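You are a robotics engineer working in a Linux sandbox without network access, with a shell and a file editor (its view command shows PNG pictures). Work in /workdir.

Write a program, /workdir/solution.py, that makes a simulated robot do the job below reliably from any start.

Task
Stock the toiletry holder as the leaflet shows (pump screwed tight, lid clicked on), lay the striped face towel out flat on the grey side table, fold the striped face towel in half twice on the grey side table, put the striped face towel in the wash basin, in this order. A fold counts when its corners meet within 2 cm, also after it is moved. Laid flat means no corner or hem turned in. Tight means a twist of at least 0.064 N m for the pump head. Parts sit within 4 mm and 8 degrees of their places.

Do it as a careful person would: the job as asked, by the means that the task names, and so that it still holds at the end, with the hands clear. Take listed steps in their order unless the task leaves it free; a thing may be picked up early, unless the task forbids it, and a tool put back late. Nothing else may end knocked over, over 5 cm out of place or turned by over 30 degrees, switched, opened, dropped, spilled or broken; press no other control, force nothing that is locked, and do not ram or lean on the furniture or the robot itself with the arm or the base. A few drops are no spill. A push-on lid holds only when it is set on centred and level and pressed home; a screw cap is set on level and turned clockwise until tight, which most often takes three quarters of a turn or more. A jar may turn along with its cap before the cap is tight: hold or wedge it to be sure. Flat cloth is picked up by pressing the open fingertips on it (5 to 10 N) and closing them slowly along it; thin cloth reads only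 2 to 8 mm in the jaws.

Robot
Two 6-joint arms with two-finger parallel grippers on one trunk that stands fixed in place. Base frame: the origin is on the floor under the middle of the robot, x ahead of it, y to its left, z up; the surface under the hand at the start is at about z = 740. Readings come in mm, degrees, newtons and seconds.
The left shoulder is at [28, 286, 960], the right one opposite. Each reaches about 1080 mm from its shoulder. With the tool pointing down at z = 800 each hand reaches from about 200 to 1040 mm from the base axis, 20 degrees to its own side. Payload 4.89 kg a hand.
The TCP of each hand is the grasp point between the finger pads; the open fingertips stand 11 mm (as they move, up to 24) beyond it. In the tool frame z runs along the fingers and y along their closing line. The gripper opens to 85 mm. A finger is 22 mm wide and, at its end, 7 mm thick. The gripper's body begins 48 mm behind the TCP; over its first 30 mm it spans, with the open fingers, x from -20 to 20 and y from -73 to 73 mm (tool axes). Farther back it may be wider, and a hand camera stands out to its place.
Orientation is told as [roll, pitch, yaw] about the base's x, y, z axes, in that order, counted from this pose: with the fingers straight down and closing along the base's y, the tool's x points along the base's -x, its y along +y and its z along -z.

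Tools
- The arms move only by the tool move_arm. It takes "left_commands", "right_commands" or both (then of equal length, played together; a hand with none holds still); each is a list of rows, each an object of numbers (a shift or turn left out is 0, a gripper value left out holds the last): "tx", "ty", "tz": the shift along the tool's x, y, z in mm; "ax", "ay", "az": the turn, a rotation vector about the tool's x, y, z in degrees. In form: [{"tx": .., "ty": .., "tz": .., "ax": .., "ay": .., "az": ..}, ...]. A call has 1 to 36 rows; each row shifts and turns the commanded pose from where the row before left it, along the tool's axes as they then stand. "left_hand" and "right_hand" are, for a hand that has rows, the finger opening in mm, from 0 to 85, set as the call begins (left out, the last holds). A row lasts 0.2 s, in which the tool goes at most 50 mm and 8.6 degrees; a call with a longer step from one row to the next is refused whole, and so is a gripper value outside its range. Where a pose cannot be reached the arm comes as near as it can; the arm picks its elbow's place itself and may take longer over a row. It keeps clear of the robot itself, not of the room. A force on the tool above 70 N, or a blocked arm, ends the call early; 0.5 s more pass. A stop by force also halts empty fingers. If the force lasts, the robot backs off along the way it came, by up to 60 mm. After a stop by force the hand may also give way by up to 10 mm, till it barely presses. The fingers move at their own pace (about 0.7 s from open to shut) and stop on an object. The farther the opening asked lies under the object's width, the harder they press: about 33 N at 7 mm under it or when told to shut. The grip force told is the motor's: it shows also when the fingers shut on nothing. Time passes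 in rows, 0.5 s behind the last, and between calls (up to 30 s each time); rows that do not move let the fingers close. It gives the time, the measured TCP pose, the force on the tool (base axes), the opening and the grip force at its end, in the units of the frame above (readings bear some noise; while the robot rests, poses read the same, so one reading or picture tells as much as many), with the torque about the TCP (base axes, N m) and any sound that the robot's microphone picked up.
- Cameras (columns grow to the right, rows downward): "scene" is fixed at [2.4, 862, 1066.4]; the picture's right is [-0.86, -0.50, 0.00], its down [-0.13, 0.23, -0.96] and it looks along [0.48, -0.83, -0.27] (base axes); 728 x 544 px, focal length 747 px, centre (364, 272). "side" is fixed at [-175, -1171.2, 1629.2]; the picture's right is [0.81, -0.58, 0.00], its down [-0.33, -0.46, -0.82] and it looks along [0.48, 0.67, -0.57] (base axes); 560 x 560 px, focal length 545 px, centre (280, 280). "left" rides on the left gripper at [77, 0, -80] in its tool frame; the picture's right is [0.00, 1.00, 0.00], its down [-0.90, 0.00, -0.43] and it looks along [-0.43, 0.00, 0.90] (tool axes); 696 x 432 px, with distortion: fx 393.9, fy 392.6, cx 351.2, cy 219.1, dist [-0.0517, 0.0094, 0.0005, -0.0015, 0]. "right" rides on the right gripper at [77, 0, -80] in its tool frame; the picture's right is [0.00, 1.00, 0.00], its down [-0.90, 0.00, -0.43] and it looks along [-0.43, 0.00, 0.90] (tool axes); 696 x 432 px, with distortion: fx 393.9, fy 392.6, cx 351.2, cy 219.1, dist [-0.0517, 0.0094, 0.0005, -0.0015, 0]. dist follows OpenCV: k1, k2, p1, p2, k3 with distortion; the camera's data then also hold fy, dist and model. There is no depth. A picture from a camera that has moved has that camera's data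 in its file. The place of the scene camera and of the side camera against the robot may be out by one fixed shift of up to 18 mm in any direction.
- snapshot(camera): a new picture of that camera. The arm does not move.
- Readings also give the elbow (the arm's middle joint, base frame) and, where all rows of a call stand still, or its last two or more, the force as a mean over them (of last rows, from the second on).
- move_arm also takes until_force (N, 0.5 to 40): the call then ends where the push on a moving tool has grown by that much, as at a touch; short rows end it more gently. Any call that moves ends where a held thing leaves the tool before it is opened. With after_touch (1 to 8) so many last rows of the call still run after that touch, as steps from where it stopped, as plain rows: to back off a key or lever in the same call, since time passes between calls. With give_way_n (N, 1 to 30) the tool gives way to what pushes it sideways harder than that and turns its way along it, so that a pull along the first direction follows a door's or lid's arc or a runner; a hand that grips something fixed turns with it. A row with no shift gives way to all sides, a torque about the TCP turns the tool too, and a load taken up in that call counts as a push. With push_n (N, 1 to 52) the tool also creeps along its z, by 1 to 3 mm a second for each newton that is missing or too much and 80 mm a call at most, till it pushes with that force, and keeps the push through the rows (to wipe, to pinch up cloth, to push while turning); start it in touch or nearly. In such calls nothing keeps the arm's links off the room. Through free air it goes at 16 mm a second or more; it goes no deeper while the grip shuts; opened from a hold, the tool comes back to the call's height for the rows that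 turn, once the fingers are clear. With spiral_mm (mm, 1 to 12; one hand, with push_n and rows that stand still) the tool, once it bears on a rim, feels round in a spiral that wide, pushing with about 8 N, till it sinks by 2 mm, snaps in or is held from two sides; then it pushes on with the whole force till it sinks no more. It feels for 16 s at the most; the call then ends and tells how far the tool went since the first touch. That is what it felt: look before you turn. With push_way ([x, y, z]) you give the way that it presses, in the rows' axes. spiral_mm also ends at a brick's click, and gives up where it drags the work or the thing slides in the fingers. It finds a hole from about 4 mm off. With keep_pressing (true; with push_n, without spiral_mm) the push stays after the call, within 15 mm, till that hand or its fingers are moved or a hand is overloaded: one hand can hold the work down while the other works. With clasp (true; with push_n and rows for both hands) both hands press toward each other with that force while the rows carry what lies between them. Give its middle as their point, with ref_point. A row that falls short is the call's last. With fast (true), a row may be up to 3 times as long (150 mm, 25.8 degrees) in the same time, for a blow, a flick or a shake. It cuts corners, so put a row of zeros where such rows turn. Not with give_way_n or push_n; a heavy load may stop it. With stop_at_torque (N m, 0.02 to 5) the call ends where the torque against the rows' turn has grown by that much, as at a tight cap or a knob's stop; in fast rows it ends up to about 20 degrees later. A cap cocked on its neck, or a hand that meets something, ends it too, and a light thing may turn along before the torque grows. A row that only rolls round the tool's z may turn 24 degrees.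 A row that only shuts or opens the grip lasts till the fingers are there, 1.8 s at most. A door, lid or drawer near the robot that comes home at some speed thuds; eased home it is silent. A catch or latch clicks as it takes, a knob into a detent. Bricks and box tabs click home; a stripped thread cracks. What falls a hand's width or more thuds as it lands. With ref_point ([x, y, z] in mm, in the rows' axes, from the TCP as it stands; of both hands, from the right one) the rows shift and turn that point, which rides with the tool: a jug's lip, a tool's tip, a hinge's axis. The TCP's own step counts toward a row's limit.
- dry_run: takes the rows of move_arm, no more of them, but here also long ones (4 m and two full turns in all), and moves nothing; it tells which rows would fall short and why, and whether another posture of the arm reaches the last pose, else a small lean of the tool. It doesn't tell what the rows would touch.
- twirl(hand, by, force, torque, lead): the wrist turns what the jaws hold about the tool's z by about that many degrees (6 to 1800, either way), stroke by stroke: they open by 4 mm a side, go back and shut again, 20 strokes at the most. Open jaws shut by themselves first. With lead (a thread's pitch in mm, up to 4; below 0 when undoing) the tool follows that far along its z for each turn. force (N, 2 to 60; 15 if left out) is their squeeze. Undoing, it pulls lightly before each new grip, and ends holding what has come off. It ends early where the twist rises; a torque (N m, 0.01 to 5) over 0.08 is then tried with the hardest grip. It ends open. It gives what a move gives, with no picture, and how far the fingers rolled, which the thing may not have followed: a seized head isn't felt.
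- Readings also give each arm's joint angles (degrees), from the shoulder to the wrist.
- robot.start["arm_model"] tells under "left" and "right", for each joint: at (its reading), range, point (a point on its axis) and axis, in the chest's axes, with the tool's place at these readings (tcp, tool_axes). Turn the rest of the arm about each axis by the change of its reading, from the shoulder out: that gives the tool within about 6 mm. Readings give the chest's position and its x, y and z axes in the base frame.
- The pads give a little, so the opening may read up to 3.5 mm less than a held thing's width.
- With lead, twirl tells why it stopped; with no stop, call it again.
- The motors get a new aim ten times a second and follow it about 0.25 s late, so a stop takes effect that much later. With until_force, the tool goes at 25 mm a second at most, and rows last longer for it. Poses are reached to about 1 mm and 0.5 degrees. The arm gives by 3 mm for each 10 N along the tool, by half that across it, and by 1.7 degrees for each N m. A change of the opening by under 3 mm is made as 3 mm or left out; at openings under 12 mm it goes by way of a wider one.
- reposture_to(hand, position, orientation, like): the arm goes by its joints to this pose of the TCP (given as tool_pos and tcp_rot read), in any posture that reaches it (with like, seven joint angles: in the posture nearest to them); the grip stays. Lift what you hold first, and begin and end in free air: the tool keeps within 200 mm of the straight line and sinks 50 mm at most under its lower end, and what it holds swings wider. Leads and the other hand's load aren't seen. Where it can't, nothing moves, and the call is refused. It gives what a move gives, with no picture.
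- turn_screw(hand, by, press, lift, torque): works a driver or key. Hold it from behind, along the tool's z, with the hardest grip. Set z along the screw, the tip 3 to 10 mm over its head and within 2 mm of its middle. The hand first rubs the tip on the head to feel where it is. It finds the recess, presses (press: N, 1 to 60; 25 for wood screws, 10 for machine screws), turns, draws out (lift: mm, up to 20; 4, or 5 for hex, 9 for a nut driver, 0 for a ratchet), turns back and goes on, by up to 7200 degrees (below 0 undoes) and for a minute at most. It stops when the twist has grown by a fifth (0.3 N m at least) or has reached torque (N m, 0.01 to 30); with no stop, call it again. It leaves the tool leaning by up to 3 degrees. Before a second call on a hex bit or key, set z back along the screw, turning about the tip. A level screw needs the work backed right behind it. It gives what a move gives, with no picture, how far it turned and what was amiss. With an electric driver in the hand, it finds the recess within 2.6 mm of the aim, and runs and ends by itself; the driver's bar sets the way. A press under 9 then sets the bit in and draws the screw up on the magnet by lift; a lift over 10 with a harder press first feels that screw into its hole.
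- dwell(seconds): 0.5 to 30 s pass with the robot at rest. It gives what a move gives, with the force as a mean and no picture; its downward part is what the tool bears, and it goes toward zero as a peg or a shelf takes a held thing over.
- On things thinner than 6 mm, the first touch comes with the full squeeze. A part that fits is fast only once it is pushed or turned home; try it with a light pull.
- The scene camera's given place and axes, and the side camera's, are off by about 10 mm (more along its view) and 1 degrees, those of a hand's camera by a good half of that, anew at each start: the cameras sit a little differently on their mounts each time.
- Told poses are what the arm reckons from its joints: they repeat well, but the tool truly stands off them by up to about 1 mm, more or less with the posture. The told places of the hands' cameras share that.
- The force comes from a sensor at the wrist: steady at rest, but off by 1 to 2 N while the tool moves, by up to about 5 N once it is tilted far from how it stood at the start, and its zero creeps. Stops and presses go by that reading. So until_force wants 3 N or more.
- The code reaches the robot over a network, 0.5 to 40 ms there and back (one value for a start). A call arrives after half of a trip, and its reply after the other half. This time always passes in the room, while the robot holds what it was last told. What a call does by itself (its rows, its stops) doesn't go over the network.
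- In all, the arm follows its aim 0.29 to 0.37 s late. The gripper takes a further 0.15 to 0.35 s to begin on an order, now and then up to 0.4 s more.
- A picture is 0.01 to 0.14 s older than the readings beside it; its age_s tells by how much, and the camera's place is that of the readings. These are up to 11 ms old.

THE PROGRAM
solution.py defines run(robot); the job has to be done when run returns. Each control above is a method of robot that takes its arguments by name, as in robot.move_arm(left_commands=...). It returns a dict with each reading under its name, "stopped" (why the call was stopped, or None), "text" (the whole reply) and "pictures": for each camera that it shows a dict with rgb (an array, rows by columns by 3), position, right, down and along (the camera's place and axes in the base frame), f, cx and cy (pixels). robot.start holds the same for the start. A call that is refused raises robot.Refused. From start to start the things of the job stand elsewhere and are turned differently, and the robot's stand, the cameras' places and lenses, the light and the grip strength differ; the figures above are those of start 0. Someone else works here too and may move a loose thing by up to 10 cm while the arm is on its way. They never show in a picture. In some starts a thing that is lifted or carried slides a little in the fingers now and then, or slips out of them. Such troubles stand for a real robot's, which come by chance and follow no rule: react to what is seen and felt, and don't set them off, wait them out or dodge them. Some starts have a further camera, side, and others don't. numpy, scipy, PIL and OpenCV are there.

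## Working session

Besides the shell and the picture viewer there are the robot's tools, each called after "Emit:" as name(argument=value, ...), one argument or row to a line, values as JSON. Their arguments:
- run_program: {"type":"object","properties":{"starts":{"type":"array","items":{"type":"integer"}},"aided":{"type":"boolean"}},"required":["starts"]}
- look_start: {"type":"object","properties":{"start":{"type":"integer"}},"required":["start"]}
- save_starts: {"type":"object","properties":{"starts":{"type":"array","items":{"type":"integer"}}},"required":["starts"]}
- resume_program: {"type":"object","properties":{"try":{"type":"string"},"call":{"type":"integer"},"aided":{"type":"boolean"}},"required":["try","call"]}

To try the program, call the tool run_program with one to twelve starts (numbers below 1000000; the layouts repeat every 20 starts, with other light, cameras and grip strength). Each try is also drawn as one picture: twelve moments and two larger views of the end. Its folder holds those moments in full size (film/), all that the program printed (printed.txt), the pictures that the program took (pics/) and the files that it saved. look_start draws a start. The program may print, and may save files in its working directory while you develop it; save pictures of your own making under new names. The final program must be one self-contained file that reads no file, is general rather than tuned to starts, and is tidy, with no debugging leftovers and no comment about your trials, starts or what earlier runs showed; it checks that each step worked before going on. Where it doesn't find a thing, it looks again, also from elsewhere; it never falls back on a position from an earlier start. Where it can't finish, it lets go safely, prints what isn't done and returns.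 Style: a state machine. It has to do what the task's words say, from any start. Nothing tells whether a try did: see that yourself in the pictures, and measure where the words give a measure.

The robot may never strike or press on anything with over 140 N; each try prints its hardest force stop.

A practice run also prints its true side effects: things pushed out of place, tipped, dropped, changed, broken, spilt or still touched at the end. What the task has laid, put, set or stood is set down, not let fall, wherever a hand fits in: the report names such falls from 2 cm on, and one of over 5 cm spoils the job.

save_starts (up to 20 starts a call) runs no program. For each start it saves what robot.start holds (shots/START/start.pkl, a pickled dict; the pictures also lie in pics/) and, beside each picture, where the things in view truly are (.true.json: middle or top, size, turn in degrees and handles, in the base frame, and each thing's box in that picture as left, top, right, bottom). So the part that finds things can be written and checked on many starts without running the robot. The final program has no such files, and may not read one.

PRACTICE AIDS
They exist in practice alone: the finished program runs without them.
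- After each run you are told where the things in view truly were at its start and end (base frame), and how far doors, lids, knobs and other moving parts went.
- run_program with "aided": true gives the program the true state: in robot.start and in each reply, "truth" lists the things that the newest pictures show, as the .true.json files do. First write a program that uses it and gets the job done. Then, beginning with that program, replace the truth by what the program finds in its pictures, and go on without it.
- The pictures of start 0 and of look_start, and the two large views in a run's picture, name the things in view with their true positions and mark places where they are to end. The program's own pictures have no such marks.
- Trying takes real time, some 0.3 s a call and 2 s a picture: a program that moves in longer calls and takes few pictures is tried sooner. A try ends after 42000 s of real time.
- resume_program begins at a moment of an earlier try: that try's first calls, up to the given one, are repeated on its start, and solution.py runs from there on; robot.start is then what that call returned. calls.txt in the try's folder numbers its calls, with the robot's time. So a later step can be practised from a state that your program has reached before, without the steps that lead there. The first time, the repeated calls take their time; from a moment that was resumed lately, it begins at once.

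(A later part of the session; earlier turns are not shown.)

View /workdir/v/a.png

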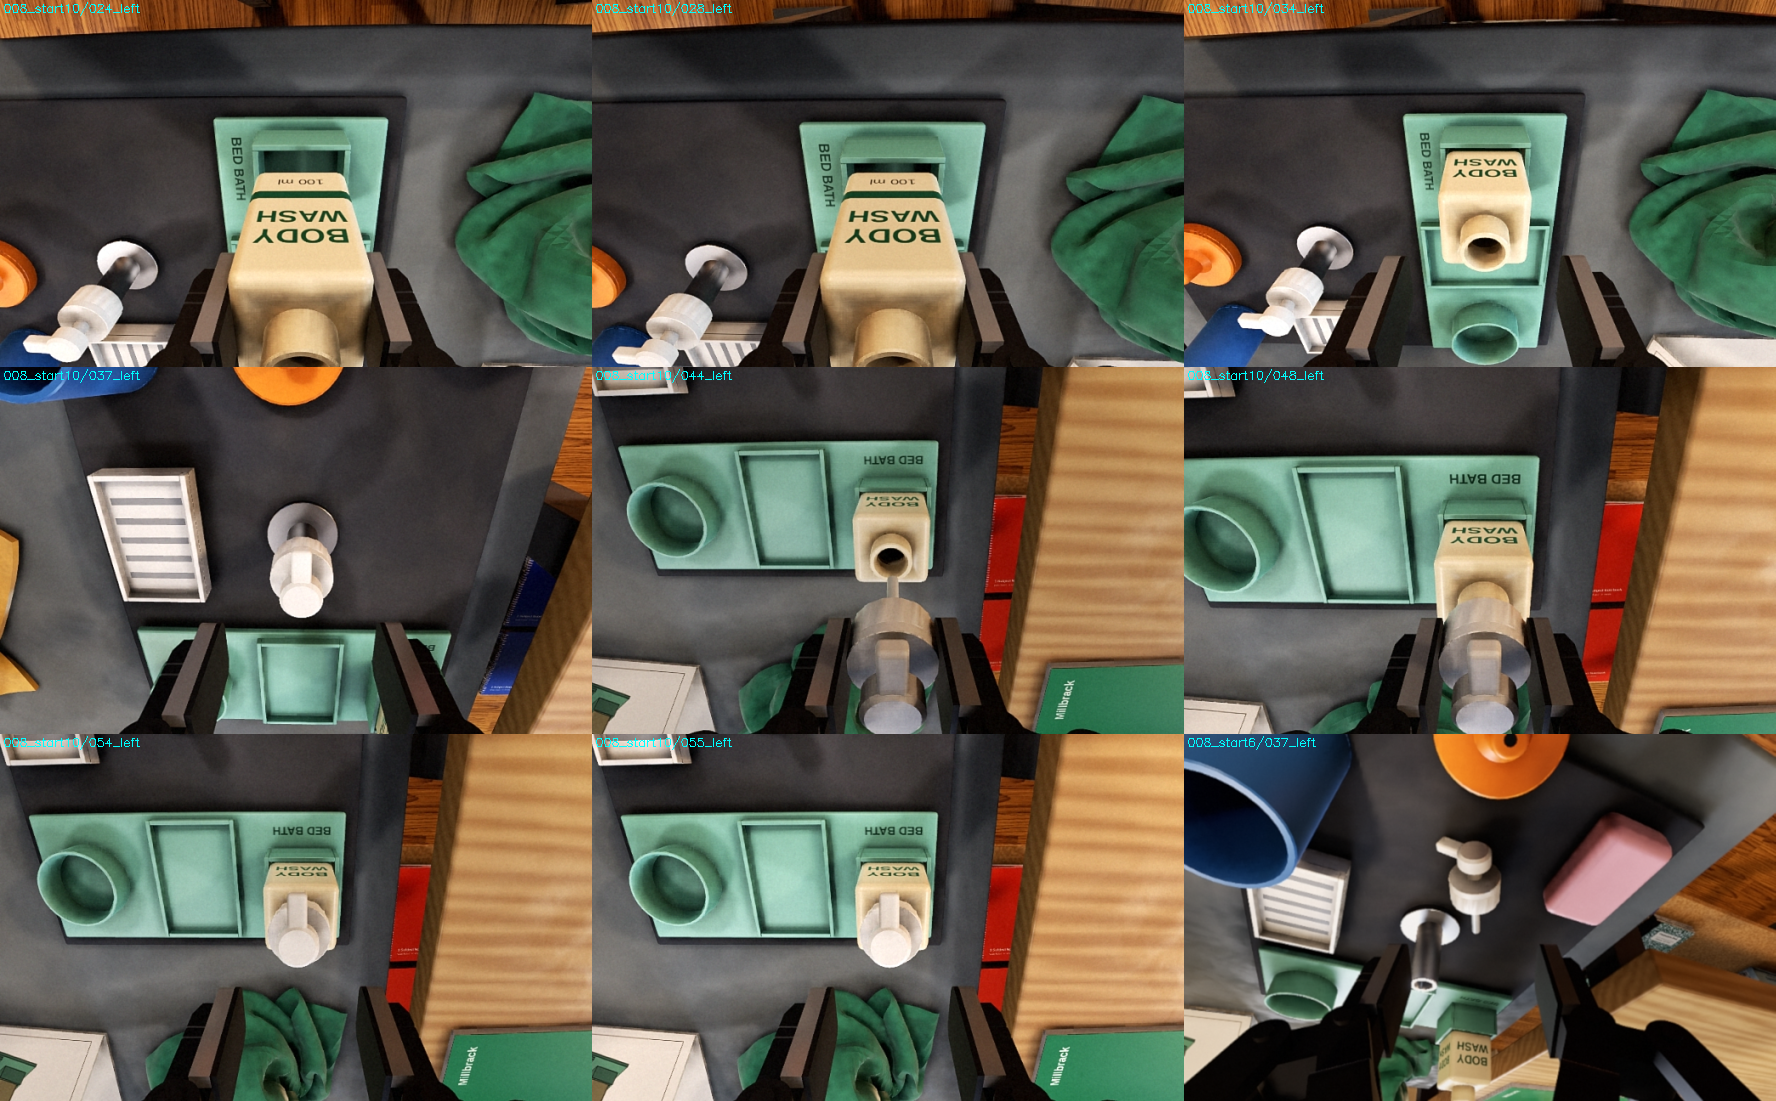

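```bash
cd /workdir; ls; ls prog runs; wc -l prog/*
```

```text
ba.json
ba.py
build.sh
dev_tail.py
devlib.py
dims.py
dv.py
lib.py
mont.py
o1.txt
o2.txt
pics
prog
rectv.py
runs
shots
solution.py
src
start0
t1.py
t_find.py
t_plan.py
t_table.py
times.py
truth.py
v
x.py
prog:
00_head.py
10_shapes.py
20_vision.py
25_parts.py
30_table.py
40_robot.py
50_plan.py
60_stock.py

runs:
002_start0
003_start0
004_start0
004_start1
004_start2
004_start3
005_start2
006_start12
006_start15
006_start16
006_start17
006_start2
006_start4
006_start6
006_start9
007_start0
007_start10
007_start13
007_start14
007_start18
007_start19
007_start3
007_start4
007_start6
007_start7
007_start8
007_start9
008_start10
008_start6
   82 prog/00_head.py
  142 prog/10_shapes.py
  156 prog/20_vision.py
  149 prog/25_parts.py
  133 prog/30_table.py
  137 prog/40_robot.py
  139 prog/50_plan.py
  274 prog/60_stock.py
 1212 total
```

```bash
cd /workdir; cat prog/00_head.py prog/10_shapes.py prog/20_vision.py
```

```text
"""Stocks the toiletry holder, lays the face towel flat, folds it twice and puts it in the basin.

Lengths are in mm, angles in degrees and forces in N. A pose is a 4 x 4 matrix in the base frame.
"""
import collections
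import functools
import itertools
import math

import cv2
import numpy as np
from scipy.optimize import least_squares
from scipy.spatial.transform import Rotation


# ---------------------------------------------------------------------------------------------
# Geometry
# ---------------------------------------------------------------------------------------------

X, Y, Z = np.eye(3)


def vec(*values):
    return np.array(values, float)


def norm(v):
    return np.linalg.norm(v, axis=-1)


def unit(v):
    return v / np.maximum(norm(v), 1e-9)[..., None]


def frame(axes=np.eye(3), origin=(0, 0, 0)):
    pose = np.eye(4)
    pose[:3, :3], pose[:3, 3] = axes, origin
    return pose


def shift(offset):
    return frame(origin=offset)


def turn(rotation_vector, about=np.zeros(3)):
    axes = cv2.Rodrigues(np.radians(np.asarray(rotation_vector, float)))[0]
    return frame(axes, about - axes @ about)


def inverse(pose):
    return frame(pose[:3, :3].T, -pose[:3, :3].T @ pose[:3, 3])


def place_of(pose):
    return pose[:3, 3]


def carry(pose, points):
    return np.asarray(points, float) @ pose[:3, :3].T + pose[:3, 3]


def turn_between(first, second):
    """The rotation vector, in the first pose's axes, that leads to the second pose's axes."""
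    return np.degrees(Rotation.from_matrix(first[:3, :3].T @ second[:3, :3]).as_rotvec())


def angle_between(u, v):
    return math.degrees(math.acos(np.clip(unit(u) @ unit(v), -1, 1)))


def heading(direction):
    return math.degrees(math.atan2(direction[1], direction[0]))


def wrapped(angle):
    return (angle + 180) % 360 - 180


def tool_pose(position, yaw=0.0, pitch=0.0):
    """With no yaw and pitch, the fingers point down and close along the base's y."""
    return shift(position) @ turn(yaw * Z) @ turn((180 + pitch) * Y)


# ---------------------------------------------------------------------------------------------
# Shapes: every thing is a union of upright prisms with rounded corners
# ---------------------------------------------------------------------------------------------

def block(length, width, low, high, x=0.0, y=0.0, corner=0.0, wall=0.0, soft=0.0):
    """A prism: hollow if it has a wall, its upper and lower edges rounded by `soft`."""
    return [x, y, (low + high) / 2, length / 2, width / 2, (high - low) / 2, corner, wall, soft]


def drum(diameter, low, high, **more):
    return block(diameter, diameter, low, high, corner=diameter / 2, **more)


def prism_distance(prisms, points):
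    """Signed distance of points, given from the prisms' middles."""
    corner, wall, soft = prisms[..., 6], prisms[..., 7], prisms[..., 8]
    over = np.abs(points) - prisms[..., 3:6]

    def outside(a, b, radius):
        a, b = a + radius, b + radius
        return np.hypot(np.maximum(a, 0), np.maximum(b, 0)) + np.minimum(np.maximum(a, b), 0) - radius

    flat = outside(over[..., 0], over[..., 1], corner)
    flat = np.where(wall > 0, np.abs(flat + wall / 2) - wall / 2, flat)
    return outside(flat, over[..., 2], soft)


def ring(hx, hy, corner, step):
    """Points and outward normals along a rounded rectangle."""
    points, normals = [], []
    for quarter, (half, reach) in enumerate([(hy, hx), (hx, hy)] * 2):
        axes = turn(90 * quarter * Z)[:3, :3]
        straight, count = half - corner, round(2 * (half - corner) / step)
        for k in range(count):
            points.append(axes @ vec(reach, straight * ((2 * k + 1) / count - 1), 0))
            normals.append(axes @ X)
        count = round(math.pi / 2 * corner / step)
        for k in range(count):
            angle = math.pi / 2 * (k + 0.5) / count
            normal = vec(math.cos(angle), math.sin(angle), 0)
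            points.append(axes @ (vec(reach - corner, straight, 0) + corner * normal))
            normals.append(axes @ normal)
    return np.reshape(points, (-1, 3)), np.reshape(normals, (-1, 3))


class Shape:
    def __init__(self, *prisms, step=2.5):
        self.prisms = np.array(prisms, float)
        self.step = step
        self.low = (self.prisms[:, :3] - self.prisms[:, 3:6]).min(0)
        self.high = (self.prisms[:, :3] + self.prisms[:, 3:6]).max(0)
        self.middle = (self.low + self.high) / 2

    def distance(self, points):
        return prism_distance(self.prisms, points[..., None, :] - self.prisms[:, :3]).min(-1)

    def wires(self):
        """Points along all edges: place, direction and the radius of the edge's rounding."""
        rows = []
        for x, y, z, hx, hy, hz, corner, wall, soft in self.prisms:
            for inset in [soft] + [wall] * (1 if wall else 0):
                points, normals = ring(hx - inset, hy - inset, max(corner - inset, 0), self.step)
                for height in (z - hz + soft, z + hz - soft):
                    rows += [(*(p + (x, y, height)), *np.cross(Z, n), soft) for p, n in zip(points, normals)]
            for cx, cy in {(sx * (hx - corner), sy * (hy - corner)) for sx in (-1, 1) for sy in (-1, 1)}:
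                for height in np.arange(z - hz + soft + self.step / 2, z + hz - soft, self.step):
                    rows.append((x + cx, y + cy, height, *Z, corner))
        return np.array(rows)

    def outline(self, eye):
        """Points and directions of the edges and silhouettes that an eye may see."""
        points, along, radius = self.wires[:, :3], self.wires[:, 3:6], self.wires[:, 6:]
        sight = eye - points
        sight -= along * np.sum(sight * along, 1, keepdims=True)
        sine = np.minimum(radius / norm(sight)[:, None], 1)
        sight = unit(sight)
        points = points + radius * sine * sight
        aside = radius * np.sqrt(1 - sine ** 2) * np.cross(along, sight)
        rounded = radius[:, 0] > 0
        points, along = np.vstack([points + aside, (points - aside)[rounded]]), np.vstack([along, along[rounded]])
        outside = self.distance(points) > -0.02
        return points[outside], along[outside]

    def shell(self, gap, count):
        """Points spread at random, `gap` outside the surface."""
        points = np.random.default_rng(0).uniform(self.low - gap - 1, self.high + gap + 1, (60000, 3))
        return points[np.abs(self.distance(points) - gap) < 0.5][:count]


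class Bodies:
    """Shapes at their poses, for tests of sight and of clearance."""

    def __init__(self, placed):
        self.prisms = np.vstack([shape.prisms for shape, _ in placed])
        self.axes = np.array([pose[:3, :3] for shape, pose in placed for _ in shape.prisms])
        self.middles = np.vstack([carry(pose, shape.prisms[:, :3]) for shape, pose in placed])

    def local(self, points):
        return (points - self.middles[:, None]) @ self.axes

    def gaps(self, points):
        """How near the points come to each prism; 25 for all that are farther."""
        local = self.local(points)
        prism, point = np.nonzero(np.all(np.abs(local) < self.prisms[:, None, 3:6] + 25, -1))
        gaps = np.full(len(self.prisms), 25.0)
        np.minimum.at(gaps, prism, prism_distance(self.prisms[prism], local[prism, point]))
        return gaps

    def hide(self, points, eye):
        """Which of the points the bodies hide from the eye."""
        start = self.local(points)
        way = self.local(eye[None]) - start + 1e-9
        half = self.prisms[:, None, 3:6] - 0.3
        first, second = (-half - start) / way, (half - start) / way
        enter = np.maximum(np.minimum(first, second).max(-1), 0)
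        leave = np.minimum(np.maximum(first, second).min(-1), 1)
        prism, point = np.nonzero(enter < leave)
        steps = np.linspace(enter[prism, point], leave[prism, point], 20)[..., None]
        depth = prism_distance(self.prisms[prism], start[prism, point] + steps * way[prism, point])
        hidden = np.zeros(len(points), bool)
        hidden[point[depth.min(0) < -0.35]] = True
        return hidden


def finger_reach(opening):
    """How far the fingertips stand beyond the TCP: they swing forward as they close."""
    return math.sqrt(57.15 ** 2 - (opening / 2 - 5.3) ** 2) - 32.4


def hand_shape(opening, camera=True):
    tip, half = finger_reach(opening), opening / 2
    prisms = [block(40, 2 * min(half + 61, 73), -78, tip - 74), drum(80, -300, -78)]
    for side in (-1, 1):
        prisms += [block(22, 8, tip - 38, tip, y=side * (half + 4)),
                   block(27, 22, tip - 50, tip - 38, y=side * (half + 12)),
                   block(36, 44, tip - 74, tip - 50, y=side * (half + 14))]
    if camera:
        prisms += [block(50, 46, -112, -68, x=81), block(50, 24, -140, -100, x=55)]
    return Shape(*prisms)


# ---------------------------------------------------------------------------------------------
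# Pictures, and fitting shapes to their edges
# ---------------------------------------------------------------------------------------------

class View:
    """A hand camera's picture. `mount` is the camera's true pose, in its told axes, from the TCP."""

    def __init__(self, picture, tool, opening, mount=None):
        self.rgb = np.ascontiguousarray(picture['rgb'], np.uint8)
        self.focal = vec(picture['f'], picture.get('fy', picture['f']))
        self.centre = vec(picture['cx'], picture['cy'])
        self.lens = np.array(picture.get('dist', np.zeros(5)), float)
        self.told = frame(np.transpose([picture[k] for k in ('right', 'down', 'along')]), place_of(tool))
        self.mount = shift(carry(inverse(self.told), picture['position'])) if mount is None else mount
        self.tool, self.opening = tool, opening
        self.size = vec(*self.rgb.shape[1::-1])

    @property
    def pose(self):
        return self.told @ self.mount

    @property
    def eye(self):
        return place_of(self.pose)

    def project(self, points):
        local = carry(inverse(self.pose), points)
        x, y = (np.clip(local[..., k] / np.maximum(local[..., 2], 1), -1.5, 1.5) for k in (0, 1))
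        k1, k2, p1, p2, k3 = self.lens
        r2 = x * x + y * y
        gain = 1 + r2 * (k1 + r2 * (k2 + r2 * k3))
        return self.centre + self.focal * np.stack([x * gain + 2 * p1 * x * y + p2 * (r2 + 2 * x * x),
                                                    y * gain + 2 * p2 * x * y + p1 * (r2 + 2 * y * y)], -1)

    def rays(self, pixels):
        """Directions of sight in the camera's axes."""
        matrix = np.array([[self.focal[0], 0, self.centre[0]], [0, self.focal[1], self.centre[1]], Z])
        flat = cv2.undistortPoints(np.asarray(pixels, float).reshape(-1, 1, 2), matrix, self.lens)[:, 0]
        return np.column_stack([flat, np.ones(len(flat))])

    def on_level(self, pixels, height):
        rays = self.rays(pixels) @ self.pose[:3, :3].T
        return self.eye + rays * (height - self.eye[2]) / np.minimum(rays[:, 2:], -1e-3)

    def clear(self):
        """The pixels that the camera's own fingers and the picture's border leave free."""
        mask = np.zeros(self.rgb.shape[:2], np.uint8)
        mask[3:-3, 3:-3] = 1
        signs = np.array(list(itertools.product((-1, 1), repeat=3)))
        for prism in hand_shape(self.opening, camera=False).prisms[2:]:
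            corners = self.project(carry(self.tool, prism[:3] + signs * (prism[3:6] + 1.0)))
            cv2.fillConvexPoly(mask, cv2.convexHull(corners.round().astype(np.int32)), 0)
        return mask

    def slopes(self):
        image = cv2.GaussianBlur(self.rgb.astype(np.float32), (0, 0), 0.6)
        return [cv2.Scharr(image, cv2.CV_32F, *order, scale=1 / 32) for order in ((1, 0), (0, 1))]

    @staticmethod
    def read(image, pixels):
        """The image's values at any array of pixels; zero outside."""
        flat = pixels.reshape(-1, 2).astype(np.float32)
        grid = np.vstack([flat, np.zeros((256 - len(flat) % 256, 2), np.float32)]).reshape(-1, 256, 2)
        values = cv2.remap(image, grid, None, cv2.INTER_LINEAR)
        return values.reshape(-1, *image.shape[2:])[:len(flat)].reshape(pixels.shape[:-1] + image.shape[2:])

    def edges_near(self, pixels, normals, span):
        """Offsets and strengths (0 to 1) of the edges that cross each pixel's normal."""
        offsets = np.arange(-span - 1, span + 1.5)
        line = pixels[:, None] + offsets[:, None] * normals[:, None]
        gx, gy = (self.read(slope, line) for slope in self.slopes)
        nx, ny = normals[:, 0, None, None], normals[:, 1, None, None]
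        across, along = norm(gx * nx + gy * ny), norm(gy * nx - gx * ny)
        before, peak, after = across[:, :-2], across[:, 1:-1], across[:, 2:]
        contrast = np.maximum(peak - 1.5 * along[:, 1:-1], 0) * (peak > before) * (peak >= after)
        between = 0.5 * (after - before) / np.maximum(2 * peak - before - after, 1e-3)
        return offsets[1:-1] + np.clip(between, -0.5, 0.5), contrast ** 2 / (contrast ** 2 + 8.0 ** 2)


def calibrate(views):
    """Finds the camera's true mount: the rays to a feature seen in two pictures have to meet."""
    sift = cv2.SIFT_create(1500, contrastThreshold=0.02)
    features = []
    for view in views:
        grey = cv2.cvtColor(view.rgb, cv2.COLOR_RGB2GRAY)
        points, marks = sift.detectAndCompute(grey, cv2.erode(view.clear, np.ones((15, 15))))
        features.append((view.rays(np.array([p.pt for p in points]) - 0.25), marks))
    matches = [(i, j, *features[i][0][best.queryIdx], *features[j][0][best.trainIdx])
               for i, j in itertools.combinations(range(len(views)), 2)
               for best, second in cv2.BFMatcher().knnMatch(features[i][1], features[j][1], k=2)
               if best.distance < 0.7 * second.distance]
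    matches = np.array(matches)
    told = np.array([view.told for view in views])

    def mount(values):
        return shift(values[3:]) @ turn(values[:3])

    def misses(values):
        first, second = ((told @ mount(values))[matches[:, k].astype(int)] for k in (0, 1))
        a = np.einsum('nij,nj->ni', first[:, :3, :3], matches[:, 2:5])
        b = np.einsum('nij,nj->ni', second[:, :3, :3], matches[:, 5:8])
        base = second[:, :3, 3] - first[:, :3, 3]
        spread = np.hypot(norm(np.cross(a, base)), norm(np.cross(b, base))) + 1e-9
        return views[0].focal[0] * np.sum(np.cross(a, b) * base, 1) / spread

    values = vec(0, 0, 0, *place_of(views[0].mount))
    for scale in (8, 3, 1, 0.5):
        values = least_squares(misses, values, loss='cauchy', f_scale=scale).x
    return mount(values), int(np.sum(np.abs(misses(values)) < 1))


def edge_samples(shape, pose, view, bodies, span):
    """For the shape's visible edges: how they move in the picture with its pose, and the edges found."""
    points, along = shape.outline(carry(inverse(pose), view.eye))
    points, along = carry(pose, points), along @ pose[:3, :3].T
    seen = View.read(view.clear, view.project(points)) > 0
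    seen[seen] = ~bodies.hide(points[seen], view.eye)
    points, along = points[seen], along[seen]
    pixels = view.project(points)
    tangents = unit(view.project(points + along) - pixels)
    normals = np.column_stack([-tangents[:, 1], tangents[:, 0]])
    moves = np.column_stack([np.sum((view.project(points + axis) - pixels) * normals, 1) for axis in (X, Y, Z)])
    turns = np.radians(np.cross(points - carry(pose, shape.middle), moves))
    return (np.hstack([turns, moves]), *view.edges_near(pixels, normals, span))


def fit(shape, pose, views, others=(), spans=(8, 4, 2), give=(20, 20, 20, 30, 30, 30), axes=np.eye(3)):
    """Moves a shape onto the pictures' edges; returns its pose and the share of its edges found.

    `give` is how far it is expected to turn about and shift along `axes`.
    """
    both = np.kron(np.eye(2), axes)
    stiffness = both @ np.diag(4.0 / np.square(give)) @ both.T
    moved, share = np.zeros(6), 0.0
    for span in spans:
        bodies = Bodies([(shape, pose), *others])
        samples = [edge_samples(shape, pose, view, bodies, span) for view in views]
        effect, offsets, strengths = (np.vstack(rows) for rows in zip(*samples))
        if len(effect) < 15:
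            return pose, 0.0
        step = np.zeros(6)
        for blur in np.geomspace(span / 2, max(span / 5, 0.6), 10):
            votes = strengths * np.exp(-0.5 * ((offsets - (effect @ step)[:, None]) / blur) ** 2)
            total = votes.sum(1) + 0.2
            weight = votes.sum(1) / total / blur ** 2
            pull = (votes * offsets).sum(1) / total / blur ** 2
            step = np.linalg.solve(effect.T @ (weight[:, None] * effect) + stiffness,
                                   effect.T @ pull - stiffness @ moved)
        share = votes.max(1).mean()
        moved += step
        pose = shift(step[3:]) @ turn(step[:3], carry(pose, shape.middle)) @ pose
    return pose, share
```

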